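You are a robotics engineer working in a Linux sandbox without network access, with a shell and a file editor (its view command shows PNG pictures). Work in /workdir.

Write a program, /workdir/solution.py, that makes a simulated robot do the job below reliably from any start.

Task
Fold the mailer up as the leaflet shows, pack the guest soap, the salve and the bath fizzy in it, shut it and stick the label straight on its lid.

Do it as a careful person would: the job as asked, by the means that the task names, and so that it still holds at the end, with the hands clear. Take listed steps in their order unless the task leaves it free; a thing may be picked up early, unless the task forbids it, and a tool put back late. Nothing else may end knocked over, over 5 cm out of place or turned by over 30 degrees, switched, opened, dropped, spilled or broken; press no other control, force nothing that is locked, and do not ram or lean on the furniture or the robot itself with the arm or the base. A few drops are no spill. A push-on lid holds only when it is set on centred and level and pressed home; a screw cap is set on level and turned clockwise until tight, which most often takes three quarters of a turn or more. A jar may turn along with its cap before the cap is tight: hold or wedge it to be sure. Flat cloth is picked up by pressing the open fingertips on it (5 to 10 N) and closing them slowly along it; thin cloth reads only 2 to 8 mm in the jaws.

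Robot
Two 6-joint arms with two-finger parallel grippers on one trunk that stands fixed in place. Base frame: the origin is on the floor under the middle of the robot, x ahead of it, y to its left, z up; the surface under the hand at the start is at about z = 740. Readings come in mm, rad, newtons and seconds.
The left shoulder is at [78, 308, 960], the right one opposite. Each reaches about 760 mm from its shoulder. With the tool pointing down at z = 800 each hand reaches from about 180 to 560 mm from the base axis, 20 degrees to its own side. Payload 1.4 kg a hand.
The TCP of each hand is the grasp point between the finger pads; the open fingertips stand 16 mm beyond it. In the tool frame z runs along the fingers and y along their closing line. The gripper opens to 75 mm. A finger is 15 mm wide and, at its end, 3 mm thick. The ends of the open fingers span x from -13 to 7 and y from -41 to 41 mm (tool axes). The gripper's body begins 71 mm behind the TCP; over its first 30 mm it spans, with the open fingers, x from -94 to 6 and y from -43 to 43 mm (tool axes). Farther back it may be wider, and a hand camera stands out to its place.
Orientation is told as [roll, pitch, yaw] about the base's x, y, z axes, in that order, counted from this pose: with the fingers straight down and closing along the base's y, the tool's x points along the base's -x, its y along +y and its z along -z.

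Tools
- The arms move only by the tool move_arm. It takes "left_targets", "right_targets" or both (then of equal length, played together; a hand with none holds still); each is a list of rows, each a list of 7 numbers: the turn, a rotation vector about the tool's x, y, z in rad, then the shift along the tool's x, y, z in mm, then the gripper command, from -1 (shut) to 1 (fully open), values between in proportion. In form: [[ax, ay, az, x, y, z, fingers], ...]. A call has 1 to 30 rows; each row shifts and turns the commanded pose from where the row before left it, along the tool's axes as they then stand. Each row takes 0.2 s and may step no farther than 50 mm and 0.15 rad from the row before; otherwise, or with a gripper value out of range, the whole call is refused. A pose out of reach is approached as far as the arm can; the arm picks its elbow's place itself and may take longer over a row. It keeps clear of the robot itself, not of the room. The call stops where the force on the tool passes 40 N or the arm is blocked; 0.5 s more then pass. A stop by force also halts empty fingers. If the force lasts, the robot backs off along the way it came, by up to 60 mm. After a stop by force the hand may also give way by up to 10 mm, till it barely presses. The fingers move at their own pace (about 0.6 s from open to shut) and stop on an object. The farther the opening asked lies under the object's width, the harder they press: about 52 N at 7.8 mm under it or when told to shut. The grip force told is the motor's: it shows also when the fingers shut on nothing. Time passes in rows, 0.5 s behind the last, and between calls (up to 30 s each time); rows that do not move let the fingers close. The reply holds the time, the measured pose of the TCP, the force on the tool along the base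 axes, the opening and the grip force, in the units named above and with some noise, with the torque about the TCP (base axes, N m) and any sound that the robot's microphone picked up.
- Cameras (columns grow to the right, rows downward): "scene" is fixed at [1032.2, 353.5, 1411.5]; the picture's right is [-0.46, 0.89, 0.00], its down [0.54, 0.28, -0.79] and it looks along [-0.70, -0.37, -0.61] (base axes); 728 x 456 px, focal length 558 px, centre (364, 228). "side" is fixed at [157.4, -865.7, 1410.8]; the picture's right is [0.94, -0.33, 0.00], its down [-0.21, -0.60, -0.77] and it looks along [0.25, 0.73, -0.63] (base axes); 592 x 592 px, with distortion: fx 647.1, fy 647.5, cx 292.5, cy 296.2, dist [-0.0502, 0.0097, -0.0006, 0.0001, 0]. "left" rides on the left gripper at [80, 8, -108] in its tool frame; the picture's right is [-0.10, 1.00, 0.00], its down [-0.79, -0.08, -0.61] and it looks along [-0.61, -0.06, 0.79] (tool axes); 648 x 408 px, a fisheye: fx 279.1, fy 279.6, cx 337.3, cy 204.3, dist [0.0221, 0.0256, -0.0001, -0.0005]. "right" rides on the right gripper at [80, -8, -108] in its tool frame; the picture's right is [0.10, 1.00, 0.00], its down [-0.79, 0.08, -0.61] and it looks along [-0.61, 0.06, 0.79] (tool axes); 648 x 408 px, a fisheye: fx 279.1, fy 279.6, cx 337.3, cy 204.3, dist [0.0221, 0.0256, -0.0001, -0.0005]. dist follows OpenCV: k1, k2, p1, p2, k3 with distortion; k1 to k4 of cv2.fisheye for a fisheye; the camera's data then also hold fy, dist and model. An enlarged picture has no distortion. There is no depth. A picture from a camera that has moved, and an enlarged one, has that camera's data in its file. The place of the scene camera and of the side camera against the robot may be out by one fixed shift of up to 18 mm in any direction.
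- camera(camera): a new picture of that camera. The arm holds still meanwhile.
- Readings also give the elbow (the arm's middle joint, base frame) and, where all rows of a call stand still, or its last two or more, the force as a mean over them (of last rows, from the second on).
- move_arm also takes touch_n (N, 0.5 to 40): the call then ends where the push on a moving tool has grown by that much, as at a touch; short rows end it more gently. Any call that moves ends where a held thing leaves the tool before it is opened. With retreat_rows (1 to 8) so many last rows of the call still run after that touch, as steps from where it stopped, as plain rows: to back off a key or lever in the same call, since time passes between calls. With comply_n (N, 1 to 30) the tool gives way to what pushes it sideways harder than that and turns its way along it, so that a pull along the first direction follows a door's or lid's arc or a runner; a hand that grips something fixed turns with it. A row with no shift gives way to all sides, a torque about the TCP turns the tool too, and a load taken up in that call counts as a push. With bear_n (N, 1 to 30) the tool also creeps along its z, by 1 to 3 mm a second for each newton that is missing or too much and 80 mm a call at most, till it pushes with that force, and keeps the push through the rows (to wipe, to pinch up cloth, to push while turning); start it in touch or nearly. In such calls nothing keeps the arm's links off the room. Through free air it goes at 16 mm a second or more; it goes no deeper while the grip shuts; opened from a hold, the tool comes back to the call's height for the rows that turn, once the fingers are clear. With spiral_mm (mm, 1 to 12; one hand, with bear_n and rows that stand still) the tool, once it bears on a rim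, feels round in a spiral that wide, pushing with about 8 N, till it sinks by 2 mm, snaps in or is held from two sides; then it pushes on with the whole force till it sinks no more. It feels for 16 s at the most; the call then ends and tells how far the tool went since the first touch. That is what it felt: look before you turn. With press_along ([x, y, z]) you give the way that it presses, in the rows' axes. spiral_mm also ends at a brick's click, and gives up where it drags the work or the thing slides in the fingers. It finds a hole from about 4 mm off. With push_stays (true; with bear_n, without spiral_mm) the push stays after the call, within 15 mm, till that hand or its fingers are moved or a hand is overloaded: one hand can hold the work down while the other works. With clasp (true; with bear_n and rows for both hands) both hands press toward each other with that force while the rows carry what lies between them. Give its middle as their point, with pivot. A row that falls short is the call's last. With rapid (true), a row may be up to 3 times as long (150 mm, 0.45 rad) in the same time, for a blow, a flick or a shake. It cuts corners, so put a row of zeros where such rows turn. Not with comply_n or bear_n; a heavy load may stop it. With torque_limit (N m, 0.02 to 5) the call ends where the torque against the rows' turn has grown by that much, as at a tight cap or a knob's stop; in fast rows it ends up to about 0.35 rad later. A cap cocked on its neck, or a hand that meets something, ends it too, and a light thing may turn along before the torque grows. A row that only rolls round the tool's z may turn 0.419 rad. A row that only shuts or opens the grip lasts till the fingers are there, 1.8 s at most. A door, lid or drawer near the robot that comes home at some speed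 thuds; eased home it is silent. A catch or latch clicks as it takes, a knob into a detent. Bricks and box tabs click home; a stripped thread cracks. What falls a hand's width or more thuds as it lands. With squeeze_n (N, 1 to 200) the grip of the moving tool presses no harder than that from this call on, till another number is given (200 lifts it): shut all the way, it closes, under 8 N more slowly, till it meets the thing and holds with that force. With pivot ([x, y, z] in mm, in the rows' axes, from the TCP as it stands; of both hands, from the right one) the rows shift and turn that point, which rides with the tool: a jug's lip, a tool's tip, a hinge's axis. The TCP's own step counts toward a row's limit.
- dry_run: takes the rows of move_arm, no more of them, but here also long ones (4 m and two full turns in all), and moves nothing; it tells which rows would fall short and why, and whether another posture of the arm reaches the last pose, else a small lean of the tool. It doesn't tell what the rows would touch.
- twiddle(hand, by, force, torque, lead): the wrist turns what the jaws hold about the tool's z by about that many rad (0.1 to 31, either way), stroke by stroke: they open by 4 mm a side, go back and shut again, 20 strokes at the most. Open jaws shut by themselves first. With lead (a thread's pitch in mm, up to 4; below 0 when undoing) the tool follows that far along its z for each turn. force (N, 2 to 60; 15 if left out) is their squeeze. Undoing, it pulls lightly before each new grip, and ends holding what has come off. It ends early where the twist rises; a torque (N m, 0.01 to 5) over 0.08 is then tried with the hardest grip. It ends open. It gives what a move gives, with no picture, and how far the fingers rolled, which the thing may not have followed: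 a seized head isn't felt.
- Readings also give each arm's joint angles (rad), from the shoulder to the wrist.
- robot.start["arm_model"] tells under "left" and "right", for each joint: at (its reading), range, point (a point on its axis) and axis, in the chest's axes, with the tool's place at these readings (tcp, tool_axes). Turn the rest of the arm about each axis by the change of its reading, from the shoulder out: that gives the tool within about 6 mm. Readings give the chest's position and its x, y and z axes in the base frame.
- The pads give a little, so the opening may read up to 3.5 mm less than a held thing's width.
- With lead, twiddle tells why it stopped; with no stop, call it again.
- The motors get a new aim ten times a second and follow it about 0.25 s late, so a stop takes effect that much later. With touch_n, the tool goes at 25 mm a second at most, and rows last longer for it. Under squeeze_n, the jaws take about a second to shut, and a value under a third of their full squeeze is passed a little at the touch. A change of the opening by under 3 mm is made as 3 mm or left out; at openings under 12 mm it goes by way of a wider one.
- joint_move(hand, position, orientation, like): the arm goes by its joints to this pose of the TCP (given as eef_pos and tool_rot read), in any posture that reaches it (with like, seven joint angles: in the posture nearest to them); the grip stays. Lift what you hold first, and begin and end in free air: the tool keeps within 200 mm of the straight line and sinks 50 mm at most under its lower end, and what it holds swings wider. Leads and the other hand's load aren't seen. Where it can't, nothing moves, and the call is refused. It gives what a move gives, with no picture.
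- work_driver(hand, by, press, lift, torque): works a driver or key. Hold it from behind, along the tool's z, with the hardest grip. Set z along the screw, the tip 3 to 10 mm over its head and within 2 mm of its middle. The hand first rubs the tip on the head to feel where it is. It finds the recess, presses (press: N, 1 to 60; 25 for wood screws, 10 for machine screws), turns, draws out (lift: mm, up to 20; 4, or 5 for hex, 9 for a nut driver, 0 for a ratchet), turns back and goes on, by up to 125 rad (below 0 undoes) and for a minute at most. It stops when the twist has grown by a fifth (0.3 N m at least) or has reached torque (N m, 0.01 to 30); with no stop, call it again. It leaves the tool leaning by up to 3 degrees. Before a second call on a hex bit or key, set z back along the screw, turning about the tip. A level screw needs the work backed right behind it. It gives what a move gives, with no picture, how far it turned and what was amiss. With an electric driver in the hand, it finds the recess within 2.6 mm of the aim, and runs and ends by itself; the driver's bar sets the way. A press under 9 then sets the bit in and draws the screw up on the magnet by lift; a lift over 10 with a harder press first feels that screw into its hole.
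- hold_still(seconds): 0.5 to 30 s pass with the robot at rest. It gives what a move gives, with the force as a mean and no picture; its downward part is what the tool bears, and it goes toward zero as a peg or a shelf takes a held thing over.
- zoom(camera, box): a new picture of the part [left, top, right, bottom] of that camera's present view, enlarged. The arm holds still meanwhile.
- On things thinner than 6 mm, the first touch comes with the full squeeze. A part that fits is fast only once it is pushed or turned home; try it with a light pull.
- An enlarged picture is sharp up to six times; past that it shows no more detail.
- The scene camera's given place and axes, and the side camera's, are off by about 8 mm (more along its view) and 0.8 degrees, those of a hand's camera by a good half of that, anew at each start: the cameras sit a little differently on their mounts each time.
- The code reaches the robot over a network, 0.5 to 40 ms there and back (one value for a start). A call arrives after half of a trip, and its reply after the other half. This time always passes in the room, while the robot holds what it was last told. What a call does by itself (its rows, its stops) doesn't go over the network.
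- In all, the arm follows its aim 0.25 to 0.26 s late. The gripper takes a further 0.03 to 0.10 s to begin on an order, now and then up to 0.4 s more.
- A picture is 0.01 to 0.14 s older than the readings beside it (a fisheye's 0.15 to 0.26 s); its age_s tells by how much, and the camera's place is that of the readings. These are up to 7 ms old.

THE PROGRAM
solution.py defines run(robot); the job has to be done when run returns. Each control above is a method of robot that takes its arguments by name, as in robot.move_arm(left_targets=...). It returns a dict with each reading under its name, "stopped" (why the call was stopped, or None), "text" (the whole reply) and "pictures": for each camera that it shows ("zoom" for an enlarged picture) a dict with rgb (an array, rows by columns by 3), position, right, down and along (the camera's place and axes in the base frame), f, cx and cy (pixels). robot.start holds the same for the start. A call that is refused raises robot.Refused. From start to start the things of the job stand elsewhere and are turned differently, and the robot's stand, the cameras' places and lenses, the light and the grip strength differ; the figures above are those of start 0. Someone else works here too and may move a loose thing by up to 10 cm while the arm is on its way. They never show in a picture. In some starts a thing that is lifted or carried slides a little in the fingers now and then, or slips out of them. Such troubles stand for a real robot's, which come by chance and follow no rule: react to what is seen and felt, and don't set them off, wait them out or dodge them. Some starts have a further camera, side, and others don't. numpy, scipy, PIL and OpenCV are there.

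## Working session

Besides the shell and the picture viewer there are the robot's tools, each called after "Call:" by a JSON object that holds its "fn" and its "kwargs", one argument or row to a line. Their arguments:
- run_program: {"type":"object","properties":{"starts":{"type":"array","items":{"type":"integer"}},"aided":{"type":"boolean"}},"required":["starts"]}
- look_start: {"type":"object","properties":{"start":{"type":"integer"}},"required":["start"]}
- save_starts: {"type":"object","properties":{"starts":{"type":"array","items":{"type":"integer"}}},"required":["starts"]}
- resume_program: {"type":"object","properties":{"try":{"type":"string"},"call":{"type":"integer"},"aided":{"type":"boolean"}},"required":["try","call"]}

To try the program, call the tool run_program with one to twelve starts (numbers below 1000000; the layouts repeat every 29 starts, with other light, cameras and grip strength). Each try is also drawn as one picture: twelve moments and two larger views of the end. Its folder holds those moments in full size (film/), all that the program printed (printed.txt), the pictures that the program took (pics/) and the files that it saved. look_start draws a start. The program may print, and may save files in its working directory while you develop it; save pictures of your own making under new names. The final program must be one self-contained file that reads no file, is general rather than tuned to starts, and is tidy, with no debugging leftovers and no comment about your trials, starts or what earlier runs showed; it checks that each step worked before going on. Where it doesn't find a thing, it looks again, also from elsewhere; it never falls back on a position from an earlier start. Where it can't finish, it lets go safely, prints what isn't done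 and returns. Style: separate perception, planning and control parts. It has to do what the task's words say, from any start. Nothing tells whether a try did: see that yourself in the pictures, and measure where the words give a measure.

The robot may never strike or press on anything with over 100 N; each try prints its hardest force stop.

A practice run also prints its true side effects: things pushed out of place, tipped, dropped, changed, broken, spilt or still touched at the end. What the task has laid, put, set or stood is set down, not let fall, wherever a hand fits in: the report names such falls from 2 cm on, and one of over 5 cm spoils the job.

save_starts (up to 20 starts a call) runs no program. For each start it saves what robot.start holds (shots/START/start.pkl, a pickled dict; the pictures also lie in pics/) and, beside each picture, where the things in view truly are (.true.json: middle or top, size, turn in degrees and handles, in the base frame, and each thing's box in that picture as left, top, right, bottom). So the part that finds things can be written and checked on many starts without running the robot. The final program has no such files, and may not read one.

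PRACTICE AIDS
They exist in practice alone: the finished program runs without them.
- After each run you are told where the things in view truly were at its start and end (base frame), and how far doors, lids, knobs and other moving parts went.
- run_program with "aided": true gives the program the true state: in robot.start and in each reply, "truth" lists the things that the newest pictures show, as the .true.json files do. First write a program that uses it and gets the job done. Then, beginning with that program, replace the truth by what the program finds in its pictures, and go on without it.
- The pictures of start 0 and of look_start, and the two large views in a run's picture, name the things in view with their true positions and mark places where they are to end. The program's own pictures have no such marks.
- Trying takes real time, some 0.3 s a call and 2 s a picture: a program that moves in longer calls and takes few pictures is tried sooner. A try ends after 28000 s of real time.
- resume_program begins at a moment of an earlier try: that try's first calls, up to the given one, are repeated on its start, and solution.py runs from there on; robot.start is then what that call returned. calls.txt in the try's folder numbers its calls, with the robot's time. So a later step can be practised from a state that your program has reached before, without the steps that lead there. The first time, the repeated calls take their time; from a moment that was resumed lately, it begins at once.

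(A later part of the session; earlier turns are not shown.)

Call:
{"fn": "resume_program", "kwargs": {
  "try": "009_start3",
  "call": 68,
  "aided": true
}}

```text
start 3: the program ran to its end; ended at 254 s after 39 calls; force stops 0; side effects: wj mailer is still touched; picture: runs/017_start3/film.png
truly, at the start (base frame, mm): mailer middle [417.0, -44.0, 741.0], turned -102.0 degrees; guest soap middle [525.0, 282.0, 757.0], turned 115.0 degrees; mailer inside top [420.0, -45.0, 743.0], turned -102.0 degrees; salve middle [602.0, 278.0, 756.0], turned 107.0 degrees; bath fizzy middle [620.0, 357.0, 756.0], turned -68.0 degrees; label middle [502.0, -438.0, 815.0], turned -72.0 degrees; body wash bottle middle [249.0, 667.0, 1155.0], turned 3.0 degrees; body wash bottle middle [368.0, 668.0, 1155.0], turned -3.0 degrees; body lotion bottle middle [249.0, 666.0, 842.0], turned 0.0 degrees; body wash bottle middle [309.0, 713.0, 1155.0], turned -1.0 degrees; body lotion bottle middle [132.0, 661.0, 842.0], turned 1.0 degrees; body lotion bottle middle [367.0, 664.0, 842.0], turned 1.0 degrees; body lotion bottle middle [310.0, 706.0, 842.0], turned 7.0 degrees; body wash bottle middle [426.0, 713.0, 1155.0], turned 7.0 degrees; body wash bottle middle [485.0, 672.0, 1155.0], turned 0.0 degrees; body lotion bottle middle [74.0, 706.0, 842.0], turned 5.0 degrees
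truly, at the end (base frame, mm): mailer middle [417.0, -46.0, 741.0], turned -102.0 degrees; guest soap middle [525.0, 282.0, 757.0], turned 115.0 degrees; mailer inside top [421.0, -47.0, 743.0], turned -102.0 degrees; salve middle [602.0, 278.0, 756.0], turned 107.0 degrees; bath fizzy middle [620.0, 357.0, 756.0], turned -68.0 degrees; label middle [502.0, -438.0, 815.0], turned -72.0 degrees; mailer right inner wall middle [378.0, -234.0, 745.0], turned to -1.4 degrees (shut 90.0, open 0.0); mailer left outer wall middle [442.0, 78.0, 741.0], turned to 0.0 degrees (shut 90.0, open 0.0); mailer right wall top middle [385.0, -203.0, 742.0], turned to 6.1 degrees (shut 90.0, open 0.0); mailer left wall top middle [449.0, 110.0, 741.0], turned to -0.0 degrees (shut 90.0, open 0.0); mailer left front ear middle [358.0, 88.0, 742.0], turned to -0.0 degrees (shut 90.0, open 0.0); mailer right outer wall middle [391.0, -171.0, 741.0], turned to -0.0 degrees (shut 90.0, open 0.0); mailer left back ear middle [523.0, 54.0, 741.0], turned to 0.0 degrees (shut 90.0, open 0.0); mailer front wall middle [333.0, -29.0, 742.0], turned to 0.0 degrees (shut 90.0, open 0.0); mailer left inner wall middle [455.0, 141.0, 741.0], turned to 0.0 degrees (shut 90.0, open 0.0); mailer back wall middle [501.0, -64.0, 741.0], turned to -0.0 degrees (shut 90.0, open 0.0)
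truly, parts that move: mailer right inner wall turns from 90 (shut) to 0 (open) degrees: 0 at the start, -3.3 to 14.6 on the way, -1.4 at the end; mailer right wall top turns from 90 (shut) to 0 (open) degrees: 0 at the start, 0 to 23.8 on the way, 6.1 at the end; mailer right front ear turns from 90 (shut) to 0 (open) degrees: -0 at the start, -0 to -0 on the way, -0 at the end; mailer right outer wall turns from 90 (shut) to 0 (open) degrees: -0 at the start, -0 to 9.6 on the way, -0 at the end; mailer left front ear turns from 90 (shut) to 0 (open) degrees: -0 at the start, -0 to -0 on the way, -0 at the end; mailer right back ear turns from 90 (shut) to 0 (open) degrees: 0 at the start, 0 to 0 on the way, 0 at the end; mailer left inner wall turns from 90 (shut) to 0 (open) degrees: 0 at the start, 0 to 0 on the way, 0 at the end; mailer left wall top turns from 90 (shut) to 0 (open) degrees: 0 at the start, 0 to 0 on the way, -0 at the end
```

```bash
cd /workdir && ./last.sh
```

```text
runs/017_start3 08:54
a20 R[196.6  -1.5  38.6] F[ 4.  0. -4.] g30.2 | ri=8 rt=8 ro=8 | box [ 417.  -45.  741. -102.    0.]
w14 R[190.8  -2.   48.8] F[ 4.  4. -2.] g30.2 | ri=12 rt=13 ro=9 | box [ 417.  -45.  741. -102.    0.]
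w18 R[181.9  -2.   59.6] F[ 4.  1. -0.] g30.2 | ri=15 rt=24 ro=10 | box [ 417.  -45.  741. -102.    0.]
w22 R[164.1  -1.1  71.5] F[-0.  0. -2.] g30.0 | ri=-2 rt=7 | box [ 417.  -45.  741. -102.    0.]
w26 R[151.5  -0.   78.9] F[ 1. -1. -2.] g30.0 | rt=7 ri=-2 | box [ 417.  -45.  741. -102.    0.]
free R[155.7  -0.6 105.5] F[ 0.  0. -2.] g30.0 | rt=7 ri=-2 | box [ 417.  -45.  741. -102.    0.]
[0.0, 6.6, -1.6]
[0.0, 6.6, -1.6]
CHECKPOINT wing call 86
in R[123.4  -3.2  44.4] F[ 0. -1.  1.] g0.0 | rt=6 ri=-1 | box [ 417.  -45.  741. -102.    0.]
top70 R[115.1  -4.   43.1] F[ 1. -2. -1.] g0.0 | rt=6 ri=-1 | box [ 417.  -45.  741. -102.    0.]
[-0.0, 6.1, -1.4]
[-0.0, 6.1, -1.4]
top90 R[99.9 -2.8 46.5] F[ 1. -3. -0.] g0.0 | rt=6 ri=-1 | box [ 417.  -45.  741. -102.    0.]
[-0.0, 6.1, -1.4]
[-0.0, 6.1, -1.4]
top110 R[84.2 -2.3 46. ] F[ 1. -4.  1.] g0.0 | rt=6 | box [ 417.  -45.  741. -102.    0.]
[-0.0, 6.1, -1.4]
[-0.0, 6.1, -1.4]
top130 R[70.  -2.4 39.5] F[ 2. -4.  3.] g0.0 | rt=6 | box [ 417.  -46.  741. -102.    0.]
[-0.0, 6.1, -1.4]
[-0.0, 6.1, -1.4]
top150 R[58.7 -2.8 27.7] F[ 2. -3.  2.] g0.0 | rt=6 | box [ 417.  -46.  741. -102.    0.]
[-0.0, 6.1, -1.4]
[-0.0, 6.1, -1.4]
[-0.0, 6.1, -1.4]
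[-0.0, 6.1, -1.4]
```

```bash
cd /workdir && cat > exp/e11.py <<'E'
def run(robot):
    job=begin(robot); rig=job.rig
    G=40; l=35
    F=lambda x,z:(fing(grip((x,0,z),-90,(l,0)),G,(1,0,0)),G)
    T=lambda:[tangles(job).get('right '+n) for n in('outer','top','inner')]
    mv(job,60,R=[F(235,15),F(235,15),F(235,15),F(232,3)]); mv(job,20,R=[F(212,3)]); tsee(job,'right top'); status(job,'scoop',['right'])
    A=lambda a,r:F(98+r*cosd(a)+1.5*sind(a),1.5+r*sind(a)-1.5*cosd(a))
    for a,r in((5,108),(15,95),(30,80),(45,62),(60,50)): mv(job,40,R=A(a,r)); status(job,'in',['right'])
    peek(job,'in',(130,0,40),100); tsee(job,'right top')
    if T()[0]<30: return
    G=0; l=30
    mv(job,60,R=[A(40,55),A(20,80),A(10,110)]); say(T())
    for top in (70,90,110,130,150):
        mv(job,60,R=[A(20,80),A(40,55)]+[A(a,45) for a in np.arange(60,top+1,10)]); status(job,f'top{top}',['right'])
        mv(job,60,R=[A(a,45) for a in np.arange(top,59,-10)]+[A(40,55),A(20,80),A(10,110)]); say(T()); rig.wait(10); say(T())
    for t in (30,30): rig.wait(t); say(T())
E
python3 build.py exp/e11.py runs/017_start3/ck_wing.pkl
```

```text
resume at call 86
```

Call:
{"fn": "resume_program", "kwargs": {
  "try": "017_start3",
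  "call": 86,
  "aided": true
}}

```text
start 3: the program ran to its end; ended at 265 s after 29 calls; force stops 1, the hardest at 41 N; side effects: wj gift tray was pushed out of place; wj mailer right side is still touched; wj mailer right roll is still touched; wj mailer right inner is still touched; picture: runs/018_start3/film.png
truly, at the start (base frame, mm): mailer middle [417.0, -44.0, 741.0], turned -102.0 degrees; guest soap middle [525.0, 282.0, 757.0], turned 115.0 degrees; mailer inside top [420.0, -45.0, 743.0], turned -102.0 degrees; salve middle [602.0, 278.0, 756.0], turned 107.0 degrees; bath fizzy middle [620.0, 357.0, 756.0], turned -68.0 degrees; label middle [502.0, -438.0, 815.0], turned -72.0 degrees; body wash bottle middle [249.0, 667.0, 1155.0], turned 3.0 degrees; body wash bottle middle [368.0, 668.0, 1155.0], turned -3.0 degrees; body lotion bottle middle [249.0, 666.0, 842.0], turned 0.0 degrees; body wash bottle middle [309.0, 713.0, 1155.0], turned -1.0 degrees; body lotion bottle middle [132.0, 661.0, 842.0], turned 1.0 degrees; body lotion bottle middle [367.0, 664.0, 842.0], turned 1.0 degrees; body lotion bottle middle [310.0, 706.0, 842.0], turned 7.0 degrees; body wash bottle middle [426.0, 713.0, 1155.0], turned 7.0 degrees; body wash bottle middle [485.0, 672.0, 1155.0], turned 0.0 degrees; body lotion bottle middle [74.0, 706.0, 842.0], turned 5.0 degrees
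truly, at the end (base frame, mm): mailer middle [410.0, -89.0, 741.0], turned -102.0 degrees; guest soap middle [545.0, 339.0, 757.0], turned 106.0 degrees; mailer inside top [414.0, -90.0, 743.0], turned -102.0 degrees; salve middle [621.0, 323.0, 756.0], turned 98.0 degrees; bath fizzy middle [652.0, 398.0, 756.0], turned -77.0 degrees; label middle [502.0, -438.0, 815.0], turned -72.0 degrees; mailer right wall top middle [381.0, -229.0, 784.0], turned to 11.2 degrees (shut 90.0, open 0.0); mailer left outer wall middle [436.0, 36.0, 742.0], turned to 0.7 degrees (shut 90.0, open 0.0); mailer right inner wall middle [377.0, -247.0, 809.0], turned to -0.4 degrees (shut 90.0, open 0.0); mailer right outer wall middle [386.0, -206.0, 761.0], turned to 42.9 degrees (shut 90.0, open 0.0); mailer left wall top middle [443.0, 67.0, 742.0], turned to 0.0 degrees (shut 90.0, open 0.0); mailer left inner wall middle [450.0, 99.0, 743.0], turned to -0.1 degrees (shut 90.0, open 0.0); mailer left front ear middle [352.0, 45.0, 742.0], turned to 1.3 degrees (shut 90.0, open 0.0); mailer left back ear middle [517.0, 11.0, 742.0], turned to 1.1 degrees (shut 90.0, open 0.0); mailer right front ear middle [304.0, -189.0, 742.0], turned to 0.0 degrees (shut 90.0, open 0.0); mailer right back ear middle [468.0, -223.0, 742.0], turned to 0.0 degrees (shut 90.0, open 0.0)
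truly, parts that move: mailer right inner wall turns from 90 (shut) to 0 (open) degrees: 0 at the start, -3.3 to 14.6 on the way, -0.4 at the end; mailer right wall top turns from 90 (shut) to 0 (open) degrees: 0 at the start, -6.8 to 28.2 on the way, 11.2 at the end; mailer right front ear turns from 90 (shut) to 0 (open) degrees: -0 at the start, -0 to -0 on the way, 0 at the end; mailer right outer wall turns from 90 (shut) to 0 (open) degrees: -0 at the start, -0 to 69 on the way, 42.9 at the end; mailer left front ear turns from 90 (shut) to 0 (open) degrees: -0 at the start, -0 to 1.4 on the way, 1.3 at the end; mailer right back ear turns from 90 (shut) to 0 (open) degrees: 0 at the start, 0 to 0 on the way, 0 at the end; mailer left inner wall turns from 90 (shut) to 0 (open) degrees: 0 at the start, -0.1 to 0 on the way, -0.1 at the end; mailer left wall top turns from 90 (shut) to 0 (open) degrees: 0 at the start, 0 to 0.1 on the way, 0 at the end
```

```bash
cd /workdir && ./last.sh
```

```text
runs/018_start3 09:01
scoop R[196.6  -2.4  13.4] F[ 2. -3.  1.] g40.6 | rt=8 | box [ 417.  -45.  741. -102.    0.]
in R[190.7  -2.2  18.6] F[ 2.  2. -2.] g40.6 | ri=2 rt=11 ro=3 | box [ 417.  -45.  741. -102.    0.]
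in R[176.9  -1.8  33.2] F[ 3. -0. -3.] g40.6 | ri=8 rt=21 ro=6 | box [ 417.  -45.  741. -102.    0.]
in R[155.1  -2.3  47.4] F[ 2.  1. -3.] g40.6 | ri=9 rt=28 ro=16 | box [ 417.  -45.  741. -102.    0.]
in R[130.5  -3.5  52.5] F[ 2. -5.  1.] g40.6 | ri=2 rt=17 ro=38 | box [ 417.  -45.  741. -102.    0.]
in R[112.4  -3.6  53.3] F[ 5. -5.  1.] g40.6 | rt=13 ri=1 ro=54 | box [ 417.  -45.  741. -102.    0.]
[41.6, 15.2, -2.0]
top70 R[129.4  -5.5  47.1] F[19.  4. 26.] g2.5 | rt=-7 ro=69 | box [ 416.  -62.  741. -103.    0.]
[43.6, 11.4, -0.7]
[43.6, 11.5, -0.7]
   [102] stopped in row 9 (right hand): the force on the tool passed its limit at 41 N (the readings are from after the stop); the commanded pose is now the measured one
top90 R[142.7  -6.   45.5] F[ 1. -0.  5.] g2.5 | ri=-1 ro=62 | box [ 413.  -66.  742. -103.    0.]
[43.6, 10.5, -0.5]
[43.5, 10.8, -0.5]
top110 R[84.9 -4.6 44. ] F[ 4. -4.  3.] g2.5 | rt=1 ro=59 | box [ 424.   -7.  741. -102.    0.]
[43.4, 10.5, -0.3]
[43.1, 11.0, -0.3]
top130 R[66.3 -3.6 41.8] F[ 7. -5.  9.] g2.5 | rt=3 ro=56 | box [ 428.   14.  741. -101.    0.]
[43.3, 11.0, -0.4]
[43.2, 11.1, -0.4]
top150 R[48.5 -3.  37.9] F[ 7. -2. 15.] g2.5 | rt=6 ro=51 lbe=1 lfe=1 | box [ 432.   36.  741. -100.    0.]
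[43.1, 10.8, -0.4]
[42.9, 11.1, -0.4]
[42.9, 11.1, -0.4]
[42.9, 11.2, -0.4]
```

```bash
cd /workdir && cat > exp/e11.py <<'E'
def run(robot):
    job=begin(robot); rig=job.rig
    G=40; l=35
    F=lambda x,z:(fing(grip((x,0,z),-90,(l,0)),G,(1,0,0)),G)
    T=lambda:[tangles(job).get('right '+n) for n in('outer','top','inner')]
    mv(job,60,R=[F(235,15),F(235,15),F(235,15),F(232,3)]); mv(job,20,R=[F(212,3)]); tsee(job,'right top')
    A=lambda a,r:F(98+r*cosd(a)+1.5*sind(a),1.5+r*sind(a)-1.5*cosd(a))
    mv(job,40,R=[A(a,r) for a,r in((5,108),(15,95),(30,85))]); say('up',T())
    mv(job,30,R=[A(a,r) for a,r in((15,95),(3,108),(2,135))]); say('free',T())
    G=0; l=30; mv(job,60,R=[A(4,140)]*5)
    mv(job,40,R=[A(a,r) for a,r in((2,130),(3,108),(15,90),(25,65),(40,45))]); say('in',T())
    if T()[0]<25: return
    for top in (45,70,90,110,130,150,90):
        mv(job,60,R=[A(25,55)]+[A(a,45) for a in np.arange(40,top+1,5)]); say('top',top,T(),(rig.force('right')@job.box[:3,:3]).round(1))
        if top==110: rig.wait(20); say('held',T())
        mv(job,60,R=[A(a,45) for a in np.arange(top,39,-10)]+[A(25,55),A(10,80),A(4,110)]); say(T()); rig.wait(10); say(T())
        if top==90: peek(job,'in',(130,0,40),100); tsee(job,'right top')
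    for t in (30,30,30): rig.wait(t); say(T())
    status(job,'end')
E
python3 build.py exp/e11.py runs/017_start3/ck_wing.pkl
```

```text
resume at call 86
```

Call:
{"fn": "resume_program", "kwargs": {
  "try": "017_start3",
  "call": 86,
  "aided": true
}}

```text
start 3: the program ran to its end; ended at 122 s after 7 calls; force stops 0; side effects: wj mailer is still touched; wj mailer right inner is still touched; picture: runs/019_start3/film.png
truly, at the start (base frame, mm): mailer middle [417.0, -44.0, 741.0], turned -102.0 degrees; guest soap middle [525.0, 282.0, 757.0], turned 115.0 degrees; mailer inside top [420.0, -45.0, 743.0], turned -102.0 degrees; salve middle [602.0, 278.0, 756.0], turned 107.0 degrees; bath fizzy middle [620.0, 357.0, 756.0], turned -68.0 degrees; label middle [502.0, -438.0, 815.0], turned -72.0 degrees; body wash bottle middle [249.0, 667.0, 1155.0], turned 3.0 degrees; body wash bottle middle [368.0, 668.0, 1155.0], turned -3.0 degrees; body lotion bottle middle [249.0, 666.0, 842.0], turned 0.0 degrees; body wash bottle middle [309.0, 713.0, 1155.0], turned -1.0 degrees; body lotion bottle middle [132.0, 661.0, 842.0], turned 1.0 degrees; body lotion bottle middle [367.0, 664.0, 842.0], turned 1.0 degrees; body lotion bottle middle [310.0, 706.0, 842.0], turned 7.0 degrees; body wash bottle middle [426.0, 713.0, 1155.0], turned 7.0 degrees; body wash bottle middle [485.0, 672.0, 1155.0], turned 0.0 degrees; body lotion bottle middle [74.0, 706.0, 842.0], turned 5.0 degrees
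truly, at the end (base frame, mm): mailer middle [426.0, -9.0, 741.0], turned -103.0 degrees; guest soap middle [529.0, 297.0, 757.0], turned 113.0 degrees; mailer inside top [430.0, -10.0, 743.0], turned -103.0 degrees; salve middle [605.0, 289.0, 756.0], turned 105.0 degrees; bath fizzy middle [628.0, 368.0, 756.0], turned -71.0 degrees; label middle [502.0, -438.0, 815.0], turned -72.0 degrees; mailer right inner wall middle [384.0, -194.0, 753.0], turned to 4.3 degrees (shut 90.0, open 0.0); mailer right wall top middle [390.0, -165.0, 742.0], turned to 16.1 degrees (shut 90.0, open 0.0); mailer left outer wall middle [454.0, 115.0, 742.0], turned to 0.2 degrees (shut 90.0, open 0.0); mailer front wall middle [343.0, 10.0, 742.0], turned to 0.0 degrees (shut 90.0, open 0.0); mailer right outer wall middle [397.0, -134.0, 741.0], turned to -0.0 degrees (shut 90.0, open 0.0); mailer back wall middle [509.0, -28.0, 742.0], turned to 0.0 degrees (shut 90.0, open 0.0); mailer left front ear middle [370.0, 126.0, 742.0], turned to 0.0 degrees (shut 90.0, open 0.0); mailer left wall top middle [461.0, 146.0, 742.0], turned to 0.0 degrees (shut 90.0, open 0.0); mailer left back ear middle [535.0, 89.0, 742.0], turned to 0.0 degrees (shut 90.0, open 0.0); mailer right front ear middle [317.0, -107.0, 742.0], turned to 0.0 degrees (shut 90.0, open 0.0)
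truly, parts that move: mailer right inner wall turns from 90 (shut) to 0 (open) degrees: -3.3 at the start, -3.3 to 10.8 on the way, 4.3 at the end; mailer left outer wall turns from 90 (shut) to 0 (open) degrees: 0 at the start, 0 to 0.2 on the way, 0.2 at the end; mailer right wall top turns from 90 (shut) to 0 (open) degrees: 3 at the start, 3 to 28.1 on the way, 16.1 at the end; mailer left wall top turns from 90 (shut) to 0 (open) degrees: -0 at the start, -0 to -0 on the way, 0 at the end; mailer left front ear turns from 90 (shut) to 0 (open) degrees: 0 at the start, 0 to 0 on the way, 0 at the end; mailer left back ear turns from 90 (shut) to 0 (open) degrees: 0 at the start, 0 to 0 on the way, 0 at the end; mailer right outer wall turns from 90 (shut) to 0 (open) degrees: -0 at the start, -0 to 14 on the way, -0 at the end; mailer left inner wall turns from 90 (shut) to 0 (open) degrees: -0 at the start, -0 to -0 on the way, -0 at the end
```

```bash
cd /workdir && ./last.sh
```

```text
runs/019_start3 09:02
up [14.0, 28.1, 10.8]
free [0.9, 11.9, 1.4]
in [-0.0, 16.1, 4.3]
```

```bash
cd /workdir && python3 - <<'E'
s=open('exp/e11.py').read()
a=s.index("    mv(job,40,R=[A(a,r) for a,r in((5,108)"); b=s.index("        if top==90")
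s=s[:a]+'''    mv(job,40,R=[A(a,r) for a,r in((5,108),(15,95),(30,80),(45,62),(60,52),(70,52))]); say('up',T())
    mv(job,40,R=[A(a,r) for a,r in((45,55),(40,90),(40,140))]); say('free',T())
    G=0; l=35; mv(job,60,R=[A(30,150)]*3+[A(10,130),A(10,90)]); checkpoint(job,'w')
    if T()[0]<25: return
    for top in (75,90,110,130,150,90):
        mv(job,60,R=[A(25,65)]+[A(a,45) for a in np.arange(50,top+1,5)]); say('top',top,T(),(rig.force('right')@job.box[:3,:3]).round(1))
        if top==110: rig.wait(20); say('held',T())
        mv(job,60,R=[A(a,45) for a in np.arange(top,49,-10)]+[A(25,65),A(15,85)]); say(T()); rig.wait(10); say(T())
'''+s[b:]
open('exp/e11.py','w').write(s)
E
python3 build.py exp/e11.py runs/017_start3/ck_wing.pkl
```

```text
resume at call 86
```

Call:
{"fn": "resume_program", "kwargs": {
  "try": "017_start3",
  "call": 86,
  "aided": true
}}

```text
start 3: the program ran to its end; ended at 338 s after 35 calls; force stops 0; side effects: wj mailer is still touched; picture: runs/020_start3/film.png
truly, at the start (base frame, mm): mailer middle [417.0, -44.0, 741.0], turned -102.0 degrees; guest soap middle [525.0, 282.0, 757.0], turned 115.0 degrees; mailer inside top [420.0, -45.0, 743.0], turned -102.0 degrees; salve middle [602.0, 278.0, 756.0], turned 107.0 degrees; bath fizzy middle [620.0, 357.0, 756.0], turned -68.0 degrees; label middle [502.0, -438.0, 815.0], turned -72.0 degrees; body wash bottle middle [249.0, 667.0, 1155.0], turned 3.0 degrees; body wash bottle middle [368.0, 668.0, 1155.0], turned -3.0 degrees; body lotion bottle middle [249.0, 666.0, 842.0], turned 0.0 degrees; body wash bottle middle [309.0, 713.0, 1155.0], turned -1.0 degrees; body lotion bottle middle [132.0, 661.0, 842.0], turned 1.0 degrees; body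 lotion bottle middle [367.0, 664.0, 842.0], turned 1.0 degrees; body lotion bottle middle [310.0, 706.0, 842.0], turned 7.0 degrees; body wash bottle middle [426.0, 713.0, 1155.0], turned 7.0 degrees; body wash bottle middle [485.0, 672.0, 1155.0], turned 0.0 degrees; body lotion bottle middle [74.0, 706.0, 842.0], turned 5.0 degrees
truly, at the end (base frame, mm): mailer middle [417.0, -47.0, 741.0], turned -101.0 degrees; guest soap middle [525.0, 282.0, 757.0], turned 115.0 degrees; mailer inside top [421.0, -48.0, 743.0], turned -101.0 degrees; salve middle [602.0, 278.0, 756.0], turned 107.0 degrees; bath fizzy middle [620.0, 357.0, 756.0], turned -68.0 degrees; label middle [502.0, -438.0, 815.0], turned -72.0 degrees; mailer left outer wall middle [442.0, 78.0, 742.0], turned to 0.1 degrees (shut 90.0, open 0.0); mailer right wall top middle [395.0, -157.0, 801.0], turned to 13.0 degrees (shut 90.0, open 0.0); mailer right outer wall middle [397.0, -150.0, 770.0], turned to 76.0 degrees (shut 90.0, open 0.0); mailer left wall top middle [449.0, 110.0, 742.0], turned to -0.0 degrees (shut 90.0, open 0.0); mailer left front ear middle [358.0, 87.0, 742.0], turned to 0.1 degrees (shut 90.0, open 0.0); mailer right inner wall middle [395.0, -157.0, 833.0], turned to 1.3 degrees (shut 90.0, open 0.0); mailer left back ear middle [523.0, 54.0, 742.0], turned to 0.1 degrees (shut 90.0, open 0.0); mailer right front ear middle [311.0, -148.0, 742.0], turned to -0.0 degrees (shut 90.0, open 0.0); mailer front wall middle [334.0, -30.0, 741.0], turned to 0.0 degrees (shut 90.0, open 0.0); mailer left inner wall middle [455.0, 141.0, 742.0], turned to -0.0 degrees (shut 90.0, open 0.0)
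truly, parts that move: mailer right inner wall turns from 90 (shut) to 0 (open) degrees: -3.3 at the start, -3.3 to 1.4 on the way, 1.3 at the end; mailer left outer wall turns from 90 (shut) to 0 (open) degrees: 0 at the start, 0 to 0.1 on the way, 0.1 at the end; mailer right wall top turns from 90 (shut) to 0 (open) degrees: 3 at the start, 3 to 13.1 on the way, 13 at the end; mailer left wall top turns from 90 (shut) to 0 (open) degrees: -0 at the start, -0 to -0 on the way, -0 at the end; mailer left front ear turns from 90 (shut) to 0 (open) degrees: 0 at the start, 0 to 0.1 on the way, 0.1 at the end; mailer left back ear turns from 90 (shut) to 0 (open) degrees: 0 at the start, 0 to 0.1 on the way, 0.1 at the end; mailer right outer wall turns from 90 (shut) to 0 (open) degrees: -0 at the start, -0 to 142 on the way, 76 at the end; mailer left inner wall turns from 90 (shut) to 0 (open) degrees: -0 at the start, -0 to -0 on the way, -0 at the end
```

```bash
cd /workdir && ./last.sh
```

```text
runs/020_start3 09:08
up [62.8, 13.0, 1.3]
free [27.5, 13.0, 1.3]
CHECKPOINT w call 93
top 75 [72.0, 13.1, 1.4] [ 4.  -1.9 -2.6]
[32.6, 13.0, 1.4]
[32.6, 13.0, 1.4]
top 90 [86.9, 13.1, 1.4] [ 1.9 -1.2 -0.1]
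[40.6, 13.1, 1.4]
[40.6, 13.1, 1.4]
top 110 [109.2, 13.1, 1.4] [ 3.3 -4.2  2.1]
held [109.3, 13.1, 1.4]
[63.1, 13.1, 1.4]
[63.1, 13.1, 1.4]
top 130 [130.1, 13.1, 1.4] [ 4.  -4.7  2.1]
[68.5, 13.1, 1.4]
[68.5, 13.1, 1.4]
top 150 [142.0, 13.1, 1.4] [13.1 -3.6 16. ]
[76.0, 13.1, 1.4]
[76.0, 13.0, 1.4]
top 90 [94.7, 13.0, 1.4] [ 1.3 -0.8 -1.7]
[76.0, 13.0, 1.4]
[76.0, 13.0, 1.4]
[76.0, 13.0, 1.4]
[76.0, 13.0, 1.4]
[76.0, 13.0, 1.3]
end L[-67.9   1.    2.9] F[-4. -1. 12.] g0.0 R[178.5  -0.8  21.3] F[-0.  1.  1.] g0.0 | rt=13 ro=76 ri=1 | box [ 417.  -47.  741. -101.    0.]
```

```bash
cd /workdir
cat > exp/e12.py <<'E'
import time
def run(robot):
    job=begin(robot); rig=job.rig
    G=0; l=35
    F=lambda x,z:(fing(grip((x,0,z),-90,(l,0)),G,(1,0,0)),G)
    T=lambda:[tangles(job).get('right '+n) for n in('outer','top','inner')]
    A=lambda a,r:F(98+r*cosd(a)+1.5*sind(a),1.5+r*sind(a)-1.5*cosd(a))
    tsee(job,'right top')
    for top,t in ((120,0),(120,4),(120,10),(120,20),(120,60),(120,120),(136,0),(136,10)):
        mv(job,160,R=[A(25,65)]+[A(a,45) for a in np.linspace(50,top,5)]); t0=time.time(); a=T()[0]
        for k in range(0,t,30): rig.wait(min(30,t))
        t1=time.time()-t0; f=(rig.force('right')@job.box[:3,:3]).round(1)
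        mv(job,160,R=[A(a,45) for a in np.linspace(top,50,6)]+[A(25,65)]); say(top,t,a,'->',T()[0],f,round(t1,1))
    status(job,'end')
E
python3 build.py exp/e12.py runs/020_start3/ck_w.pkl
```

```text
resume at call 93
```

Call:
{"fn": "resume_program", "kwargs": {
  "try": "020_start3",
  "call": 93,
  "aided": true
}}

```text
start 3: the program ran to its end; ended at 381 s after 27 calls; force stops 0; side effects: wj mailer is still touched; picture: runs/021_start3/film.png
truly, at the start (base frame, mm): mailer middle [417.0, -44.0, 741.0], turned -102.0 degrees; guest soap middle [525.0, 282.0, 757.0], turned 115.0 degrees; mailer inside top [420.0, -45.0, 743.0], turned -102.0 degrees; salve middle [602.0, 278.0, 756.0], turned 107.0 degrees; bath fizzy middle [620.0, 357.0, 756.0], turned -68.0 degrees; label middle [502.0, -438.0, 815.0], turned -72.0 degrees; body wash bottle middle [249.0, 667.0, 1155.0], turned 3.0 degrees; body wash bottle middle [368.0, 668.0, 1155.0], turned -3.0 degrees; body lotion bottle middle [249.0, 666.0, 842.0], turned 0.0 degrees; body wash bottle middle [309.0, 713.0, 1155.0], turned -1.0 degrees; body lotion bottle middle [132.0, 661.0, 842.0], turned 1.0 degrees; body lotion bottle middle [367.0, 664.0, 842.0], turned 1.0 degrees; body lotion bottle middle [310.0, 706.0, 842.0], turned 7.0 degrees; body wash bottle middle [426.0, 713.0, 1155.0], turned 7.0 degrees; body wash bottle middle [485.0, 672.0, 1155.0], turned 0.0 degrees; body lotion bottle middle [74.0, 706.0, 842.0], turned 5.0 degrees
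truly, at the end (base frame, mm): mailer middle [417.0, -47.0, 741.0], turned -102.0 degrees; guest soap middle [525.0, 282.0, 757.0], turned 115.0 degrees; mailer inside top [421.0, -48.0, 743.0], turned -102.0 degrees; salve middle [602.0, 278.0, 756.0], turned 107.0 degrees; bath fizzy middle [620.0, 357.0, 756.0], turned -68.0 degrees; label middle [502.0, -438.0, 815.0], turned -72.0 degrees; mailer left outer wall middle [443.0, 78.0, 742.0], turned to 0.0 degrees (shut 90.0, open 0.0); mailer right wall top middle [395.0, -153.0, 802.0], turned to 12.7 degrees (shut 90.0, open 0.0); mailer right outer wall middle [396.0, -148.0, 770.0], turned to 79.8 degrees (shut 90.0, open 0.0); mailer right inner wall middle [396.0, -151.0, 834.0], turned to 1.2 degrees (shut 90.0, open 0.0); mailer left wall top middle [449.0, 110.0, 742.0], turned to -0.0 degrees (shut 90.0, open 0.0); mailer left front ear middle [359.0, 87.0, 742.0], turned to 0.1 degrees (shut 90.0, open 0.0); mailer right front ear middle [311.0, -148.0, 742.0], turned to 0.0 degrees (shut 90.0, open 0.0); mailer left back ear middle [524.0, 54.0, 742.0], turned to 0.1 degrees (shut 90.0, open 0.0); mailer right back ear middle [476.0, -181.0, 741.0], turned to -0.0 degrees (shut 90.0, open 0.0); mailer front wall middle [334.0, -30.0, 742.0], turned to 0.0 degrees (shut 90.0, open 0.0)
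truly, parts that move: mailer right inner wall turns from 90 (shut) to 0 (open) degrees: -3.3 at the start, -3.3 to 1.3 on the way, 1.2 at the end; mailer left outer wall turns from 90 (shut) to 0 (open) degrees: 0 at the start, 0 to 0.1 on the way, 0 at the end; mailer right wall top turns from 90 (shut) to 0 (open) degrees: 3 at the start, 3 to 13 on the way, 12.7 at the end; mailer left wall top turns from 90 (shut) to 0 (open) degrees: -0 at the start, -0 to -0 on the way, -0 at the end; mailer left front ear turns from 90 (shut) to 0 (open) degrees: 0 at the start, 0 to 0.1 on the way, 0.1 at the end; mailer left back ear turns from 90 (shut) to 0 (open) degrees: 0 at the start, 0 to 0.1 on the way, 0.1 at the end; mailer right outer wall turns from 90 (shut) to 0 (open) degrees: -0 at the start, -0 to 135 on the way, 79.8 at the end; mailer left inner wall turns from 90 (shut) to 0 (open) degrees: -0 at the start, -0 to -0 on the way, -0 at the end
```

```bash
cd /workdir && ./last.sh
```

```text
runs/021_start3 09:15
120 0 117.8 -> 57.1 [ 3.7 -4.2  2.5] 0.0
120 4 118.2 -> 66.7 [ 3.4 -4.2  2. ] 6.5
120 10 119.2 -> 69.6 [ 2.8 -4.2  2.3] 14.8
120 20 118.6 -> 69.6 [ 2.3 -4.3  2.1] 27.8
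120 60 118.2 -> 69.7 [ 2.2 -4.2  1.3] 79.1
120 120 118.8 -> 69.7 [ 2.3 -1.9  2. ] 157.2
136 0 134.4 -> 72.7 [ 3.9 -3.8  2.2] 0.0
136 10 134.9 -> 79.8 [ 2.5 -4.4  3. ] 13.8
end L[-68.    1.1   2.8] F[-5. -2. 12.] g0.0 R[156.9   1.1  28. ] F[-1.  0.  3.] g0.0 | rt=13 ro=80 ri=1 | box [ 417.  -47.  741. -102.    0.]
```

```bash
cd /workdir
cat > exp/top.py <<'E'
import pickle,sys,json,glob
sys.path.insert(0,'/workdir')
from lib import *
ims=[]
for s in range(20):
    d=pickle.load(open(f'shots/{s}/start.pkl','rb')); g=table_grid(3.75)
    out=np.zeros(g.shape,np.float32); sc=np.full(g.shape[:2],-9.)
    for c in ('scene','side','left','right'):
        v=View(d['pictures'][c]); p=v.pixels(g); col=sample(v.rgb,p); ok=v.shows(p)
        q=np.where(ok,cv2.GaussianBlur((is_wood(col)|is_teal(col)).astype(np.float32),(0,0),1)+(0.2 if c in('scene','side') else -0.3),-9)
        m=q>sc; out[m]=col[m]; sc[m]=q[m]
    im=np.ascontiguousarray(out[::-1,::-1,::-1]).astype(np.uint8)
    for x in range(0,900,200): cv2.line(im,(0,int(240-x/3.75)),(8,int(240-x/3.75)),(0,255,255))
    for y in (-300,0,300): cv2.circle(im,(int(200-y/3.75),224),3,(0,0,255),-1)
    cv2.putText(im,str(s),(10,18),0,.6,(0,255,255),2); ims.append(im)
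cv2.imwrite('tmp/m.png',np.vstack([np.hstack(ims[i:i+4]) for i in range(0,20,4)]))
E
python3 exp/top.py; python3 - <<'E'
import json,glob
for s in range(20):
    T={}
    for f in glob.glob(f'/workdir/shots/{s}/pics/*.true.json'):
        for t in json.load(open(f))['things']: T[t['name']]=t
    print(s,*[f"{n[-5:]}({T[n]['centre'][0]:.0f},{T[n]['centre'][1]:.0f},{T[n]['yaw']:.0f})" for n in ('mailer','guest soap','salve','bath fizzy','label','gift order tray') if n in T],[ (n,T[n].get('centre'),T[n].get('size'),T[n].get('yaw')) for n in T if 'mailer' not in n and 'bottle' not in n and n not in('guest soap','salve','bath fizzy','label','gift order tray')])
E
```

```text
0 ailer(312,-195,-70)  soap(507,251,5) salve(477,180,-3) fizzy(545,135,-178) label(348,-520,-123) []
1 ailer(418,-62,-76)  soap(462,316,133) salve(537,336,125) fizzy(530,417,-50) label(507,-433,-101) []
2 ailer(387,-167,-59)  soap(347,208,61) salve(388,142,53) fizzy(463,173,-122) label(478,-509,-128) []
3 ailer(417,-44,-102)  soap(525,282,115) salve(602,278,107) fizzy(620,357,-68) label(502,-438,-72) []
4 ailer(323,-90,-118)  soap(416,209,154) salve(478,255,146) fizzy(443,328,-29) label(447,-443,-106)  tray(442,257,151) []
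5 ailer(437,-54,-107)  soap(399,266,135) salve(473,288,127) fizzy(464,368,-48) label(568,-396,-124)  tray(440,303,132) []
6 ailer(226,-90,-100)  soap(346,340,126) salve(423,350,118) fizzy(427,431,-57) label(388,-433,-60) []
7 ailer(421,-43,-95)  soap(693,312,-30) salve(627,271,-38) fizzy(657,195,147) label(602,-473,-65) []
8 ailer(267,-109,-61)  soap(313,368,83) salve(376,323,75) fizzy(434,380,-100) label(429,-409,-63)  tray(367,358,80) []
9 ailer(259,-78,-107)  soap(397,395,7) salve(369,323,-1) fizzy(438,281,-176) label(341,-442,-103)  tray(401,340,4) []
10 ailer(268,-75,-61)  soap(346,281,123) salve(423,288,115) fizzy(430,369,-60) label(373,-353,-110) []
11 ailer(260,-120,-80)  soap(545,230,-123) salve(508,298,-131) fizzy(431,272,54) label(358,-508,-59) []
12 ailer(384,-6,-85)  soap(316,333,109) salve(393,321,101) fizzy(419,397,-74) label(420,-360,-58)  tray(369,348,106) []
13 ailer(273,-21,-124)  soap(457,297,126) salve(534,308,118) fizzy(537,389,-57) label(356,-434,-94) []
14 ailer(417,-109,-101)  soap(441,313,26) salve(438,236,18) fizzy(517,218,-157) label(548,-496,-74) []
15 ailer(287,-198,-57)  soap(476,254,7) salve(449,182,-1) fizzy(518,140,-176) label(448,-500,-82) []
16 ailer(432,-14,-86)  soap(553,353,9) salve(528,280,1) fizzy(598,240,-174) label(525,-379,-122) []
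17 ailer(214,-201,-112)  soap(220,176,135) salve(294,199,127) fizzy(284,279,-48) label(432,-520,-56)  tray(261,213,132) []
18 ailer(493,-88,-122)  soap(539,281,161) salve(596,334,153) fizzy(553,402,-22) label(501,-384,-114) [('label feeder', [536.0, -399.0, 777.0], [120.0, 118.0, 75.0], -114.0)]
19 ailer(291,-41,-114)  soap(469,232,118) salve(546,232,110) fizzy(560,312,-65) label(415,-429,-118) []
```

View /workdir/tmp/m.png

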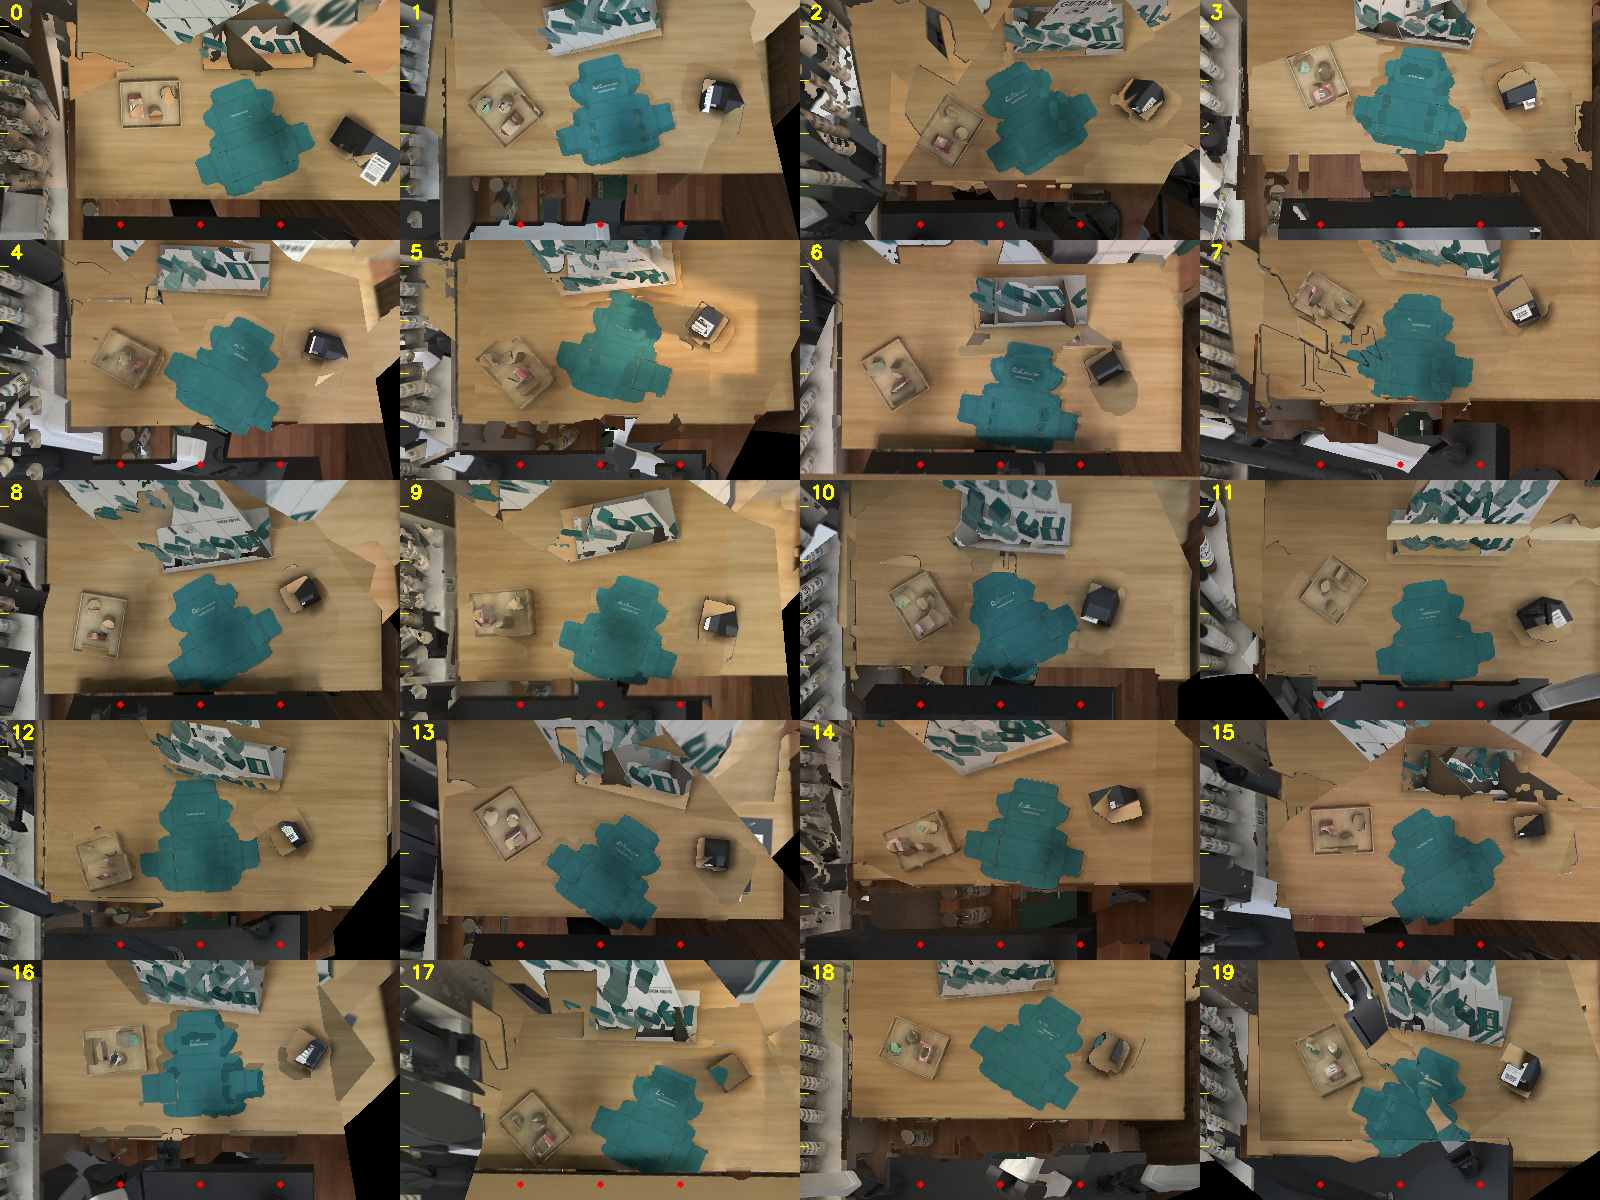

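```bash
cd /workdir && cat >> exp/dev.py <<'E'
def dry(job,h,poses):
    r=job.rig; t=[p@pose(-TIP_FROM_TCP) for p in [r.command[h]]+poses]
    rows=[[*rotation_vector(s[:3,:3]).tolist(),*s[:3,3].tolist(),-1.] for s in(inverse(a)@b for a,b in zip(t,t[1:]))]
    return r.robot.dry_run(**{h+'_targets':rows})
E
cat > exp/e13.py <<'E'
def run(robot):
    job=begin(robot); rig=job.rig
    for y,z,hd,l in ((-50,750,90,0),(-50,750,90,-35),(-50,750,90,-60),(-50,815,90,-85),(-50,880,90,0),(-50,750,180,0),(-520,750,-90,0)):
        r=dry(job,'right',[grip((400,y,900),180),grip((450,y,z),hd,(l,0)),grip((100,y,z),hd,(l,0))]); say(y,z,hd,l,r['text'][-170:])
    say(list(r))
    Lp=lambda z:grip((-75,0,z),-120,(-8,-12)); Rp=lambda z:grip((75,0,z),-60,(8,-12))
    tr(job,Lp(60),Rp(60)); mv(job,80,Lp(10),Rp(10))
    D=inverse(job.box)@on_table(385,0,-90); N=5
    for s in (0,.25,.5,.75,1):
        B=blend(np.eye(4),D,s); o=[]
        for h,P in(('left',Lp),('right',Rp)):
            d=unit((D@P(4)-P(4))[:3,3]); o.append(push(job,h,B@P(4),N*(0.6*d*(s>0)-[0,0,1])))
        mv(job,30,*o); status(job,f'drag{s}'); say('   lag',*[(apply(inverse(job.box),rig.tip(h)[:3,3])-(B@P(4))[:3,3]) for h,P in(('left',Lp),('right',Rp))],d)
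    job.box=job.box@D
    mv(job,100,[Lp(4),Lp(100)],[Rp(4),Rp(100)]); refind(job); checkpoint(job,'placed')
    Lp=lambda z:grip((-10,20,z),-150,(-40,0))
    tr(job,Lp(60),grip((80,-120,60),0)); mv(job,80,Lp(15)); mv(job,30,push(job,'left',Lp(6),(0,0,-18)))
    G=40
    F=lambda y,z,l=12:(fing(grip((50,y,z),0,(0,-l)),G,(0,-1,0)),G)
    A=lambda a,r,dz=0,ex=0:F(-56.5-r*cosd(a)+ex,r*sind(a)+dz)
    tsee(job,'front'); T=lambda:tangles(job).get('front')
    for k in range(4):
        a0=T(); e=-56.5-57.8*cosd(a0)
        mv(job,80,R=[F(e-6,25),F(e-6,6)]); mv(job,40,R=[F(e-5,0),F(e+3,0),F(e+8,1)]); status(job,'push')
        mv(job,60,R=[F(e+8,4),F(e+9,10),F(e+10,16)]); a1=T()
        mv(job,60,R=[F(e-6,16)]); say(a0,a1,T())
        if T()>6: break
    checkpoint(job,'f')
E
python3 build.py exp/e13.py runs/008_start3/ck_survey.pkl
```

```text
resume at call 64
```

Call:
{"fn": "resume_program", "kwargs": {
  "try": "008_start3",
  "call": 64,
  "aided": true
}}

```text
start 3: the program ran to its end; ended at 106 s after 39 calls; force stops 0; side effects: wj mailer is still touched; picture: runs/022_start3/film.png
truly, at the start (base frame, mm): mailer middle [417.0, -44.0, 741.0], turned -102.0 degrees; guest soap middle [525.0, 282.0, 757.0], turned 115.0 degrees; mailer inside top [420.0, -45.0, 743.0], turned -102.0 degrees; salve middle [602.0, 278.0, 756.0], turned 107.0 degrees; bath fizzy middle [620.0, 357.0, 756.0], turned -68.0 degrees; label middle [502.0, -438.0, 815.0], turned -72.0 degrees; body wash bottle middle [249.0, 667.0, 1155.0], turned 3.0 degrees; body wash bottle middle [368.0, 668.0, 1155.0], turned -3.0 degrees; body lotion bottle middle [249.0, 666.0, 842.0], turned 0.0 degrees; body wash bottle middle [309.0, 713.0, 1155.0],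 turned -1.0 degrees; body lotion bottle middle [132.0, 661.0, 842.0], turned 1.0 degrees; body lotion bottle middle [367.0, 664.0, 842.0], turned 1.0 degrees; body lotion bottle middle [310.0, 706.0, 842.0], turned 7.0 degrees; body wash bottle middle [426.0, 713.0, 1155.0], turned 7.0 degrees; body wash bottle middle [485.0, 672.0, 1155.0], turned 0.0 degrees; body lotion bottle middle [74.0, 706.0, 842.0], turned 5.0 degrees
truly, at the end (base frame, mm): mailer middle [398.0, -14.0, 741.0], turned -96.0 degrees; guest soap middle [525.0, 282.0, 757.0], turned 115.0 degrees; mailer inside top [402.0, -14.0, 743.0], turned -96.0 degrees; salve middle [602.0, 278.0, 756.0], turned 107.0 degrees; bath fizzy middle [620.0, 357.0, 756.0], turned -68.0 degrees; label middle [502.0, -438.0, 815.0], turned -72.0 degrees; mailer front wall middle [313.0, -5.0, 742.0], turned to 0.5 degrees (shut 90.0, open 0.0); mailer right front ear middle [302.0, -125.0, 742.0], turned to 0.0 degrees (shut 90.0, open 0.0); mailer back wall middle [483.0, -22.0, 741.0], turned to 0.0 degrees (shut 90.0, open 0.0); mailer left outer wall middle [411.0, 113.0, 742.0], turned to 0.0 degrees (shut 90.0, open 0.0); mailer left back ear middle [494.0, 97.0, 742.0], turned to 0.0 degrees (shut 90.0, open 0.0); mailer right outer wall middle [385.0, -141.0, 742.0], turned to 0.0 degrees (shut 90.0, open 0.0); mailer left wall top middle [414.0, 145.0, 742.0], turned to -0.0 degrees (shut 90.0, open 0.0); mailer left front ear middle [326.0, 114.0, 742.0], turned to 0.0 degrees (shut 90.0, open 0.0); mailer right wall top middle [382.0, -173.0, 742.0], turned to -0.0 degrees (shut 90.0, open 0.0); mailer lid middle [567.0, -31.0, 741.0], turned to -0.0 degrees (shut 90.0, open 0.0)
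truly, parts that move: mailer right inner wall turns from 90 (shut) to 0 (open) degrees: 0 at the start, 0 to 0 on the way, -0 at the end; mailer right wall top turns from 90 (shut) to 0 (open) degrees: 0 at the start, 0 to 0 on the way, -0 at the end; mailer right front ear turns from 90 (shut) to 0 (open) degrees: -0 at the start, -0 to -0 on the way, 0 at the end; mailer right outer wall turns from 90 (shut) to 0 (open) degrees: -0 at the start, -0 to -0 on the way, 0 at the end; mailer left front ear turns from 90 (shut) to 0 (open) degrees: -0 at the start, -0 to -0 on the way, 0 at the end; mailer right back ear turns from 90 (shut) to 0 (open) degrees: 0 at the start, 0 to 0 on the way, 0 at the end; mailer left inner wall turns from 90 (shut) to 0 (open) degrees: 0 at the start, 0 to 0 on the way, -0 at the end; mailer left wall top turns from 90 (shut) to 0 (open) degrees: 0 at the start, 0 to 0 on the way, -0 at the end
```

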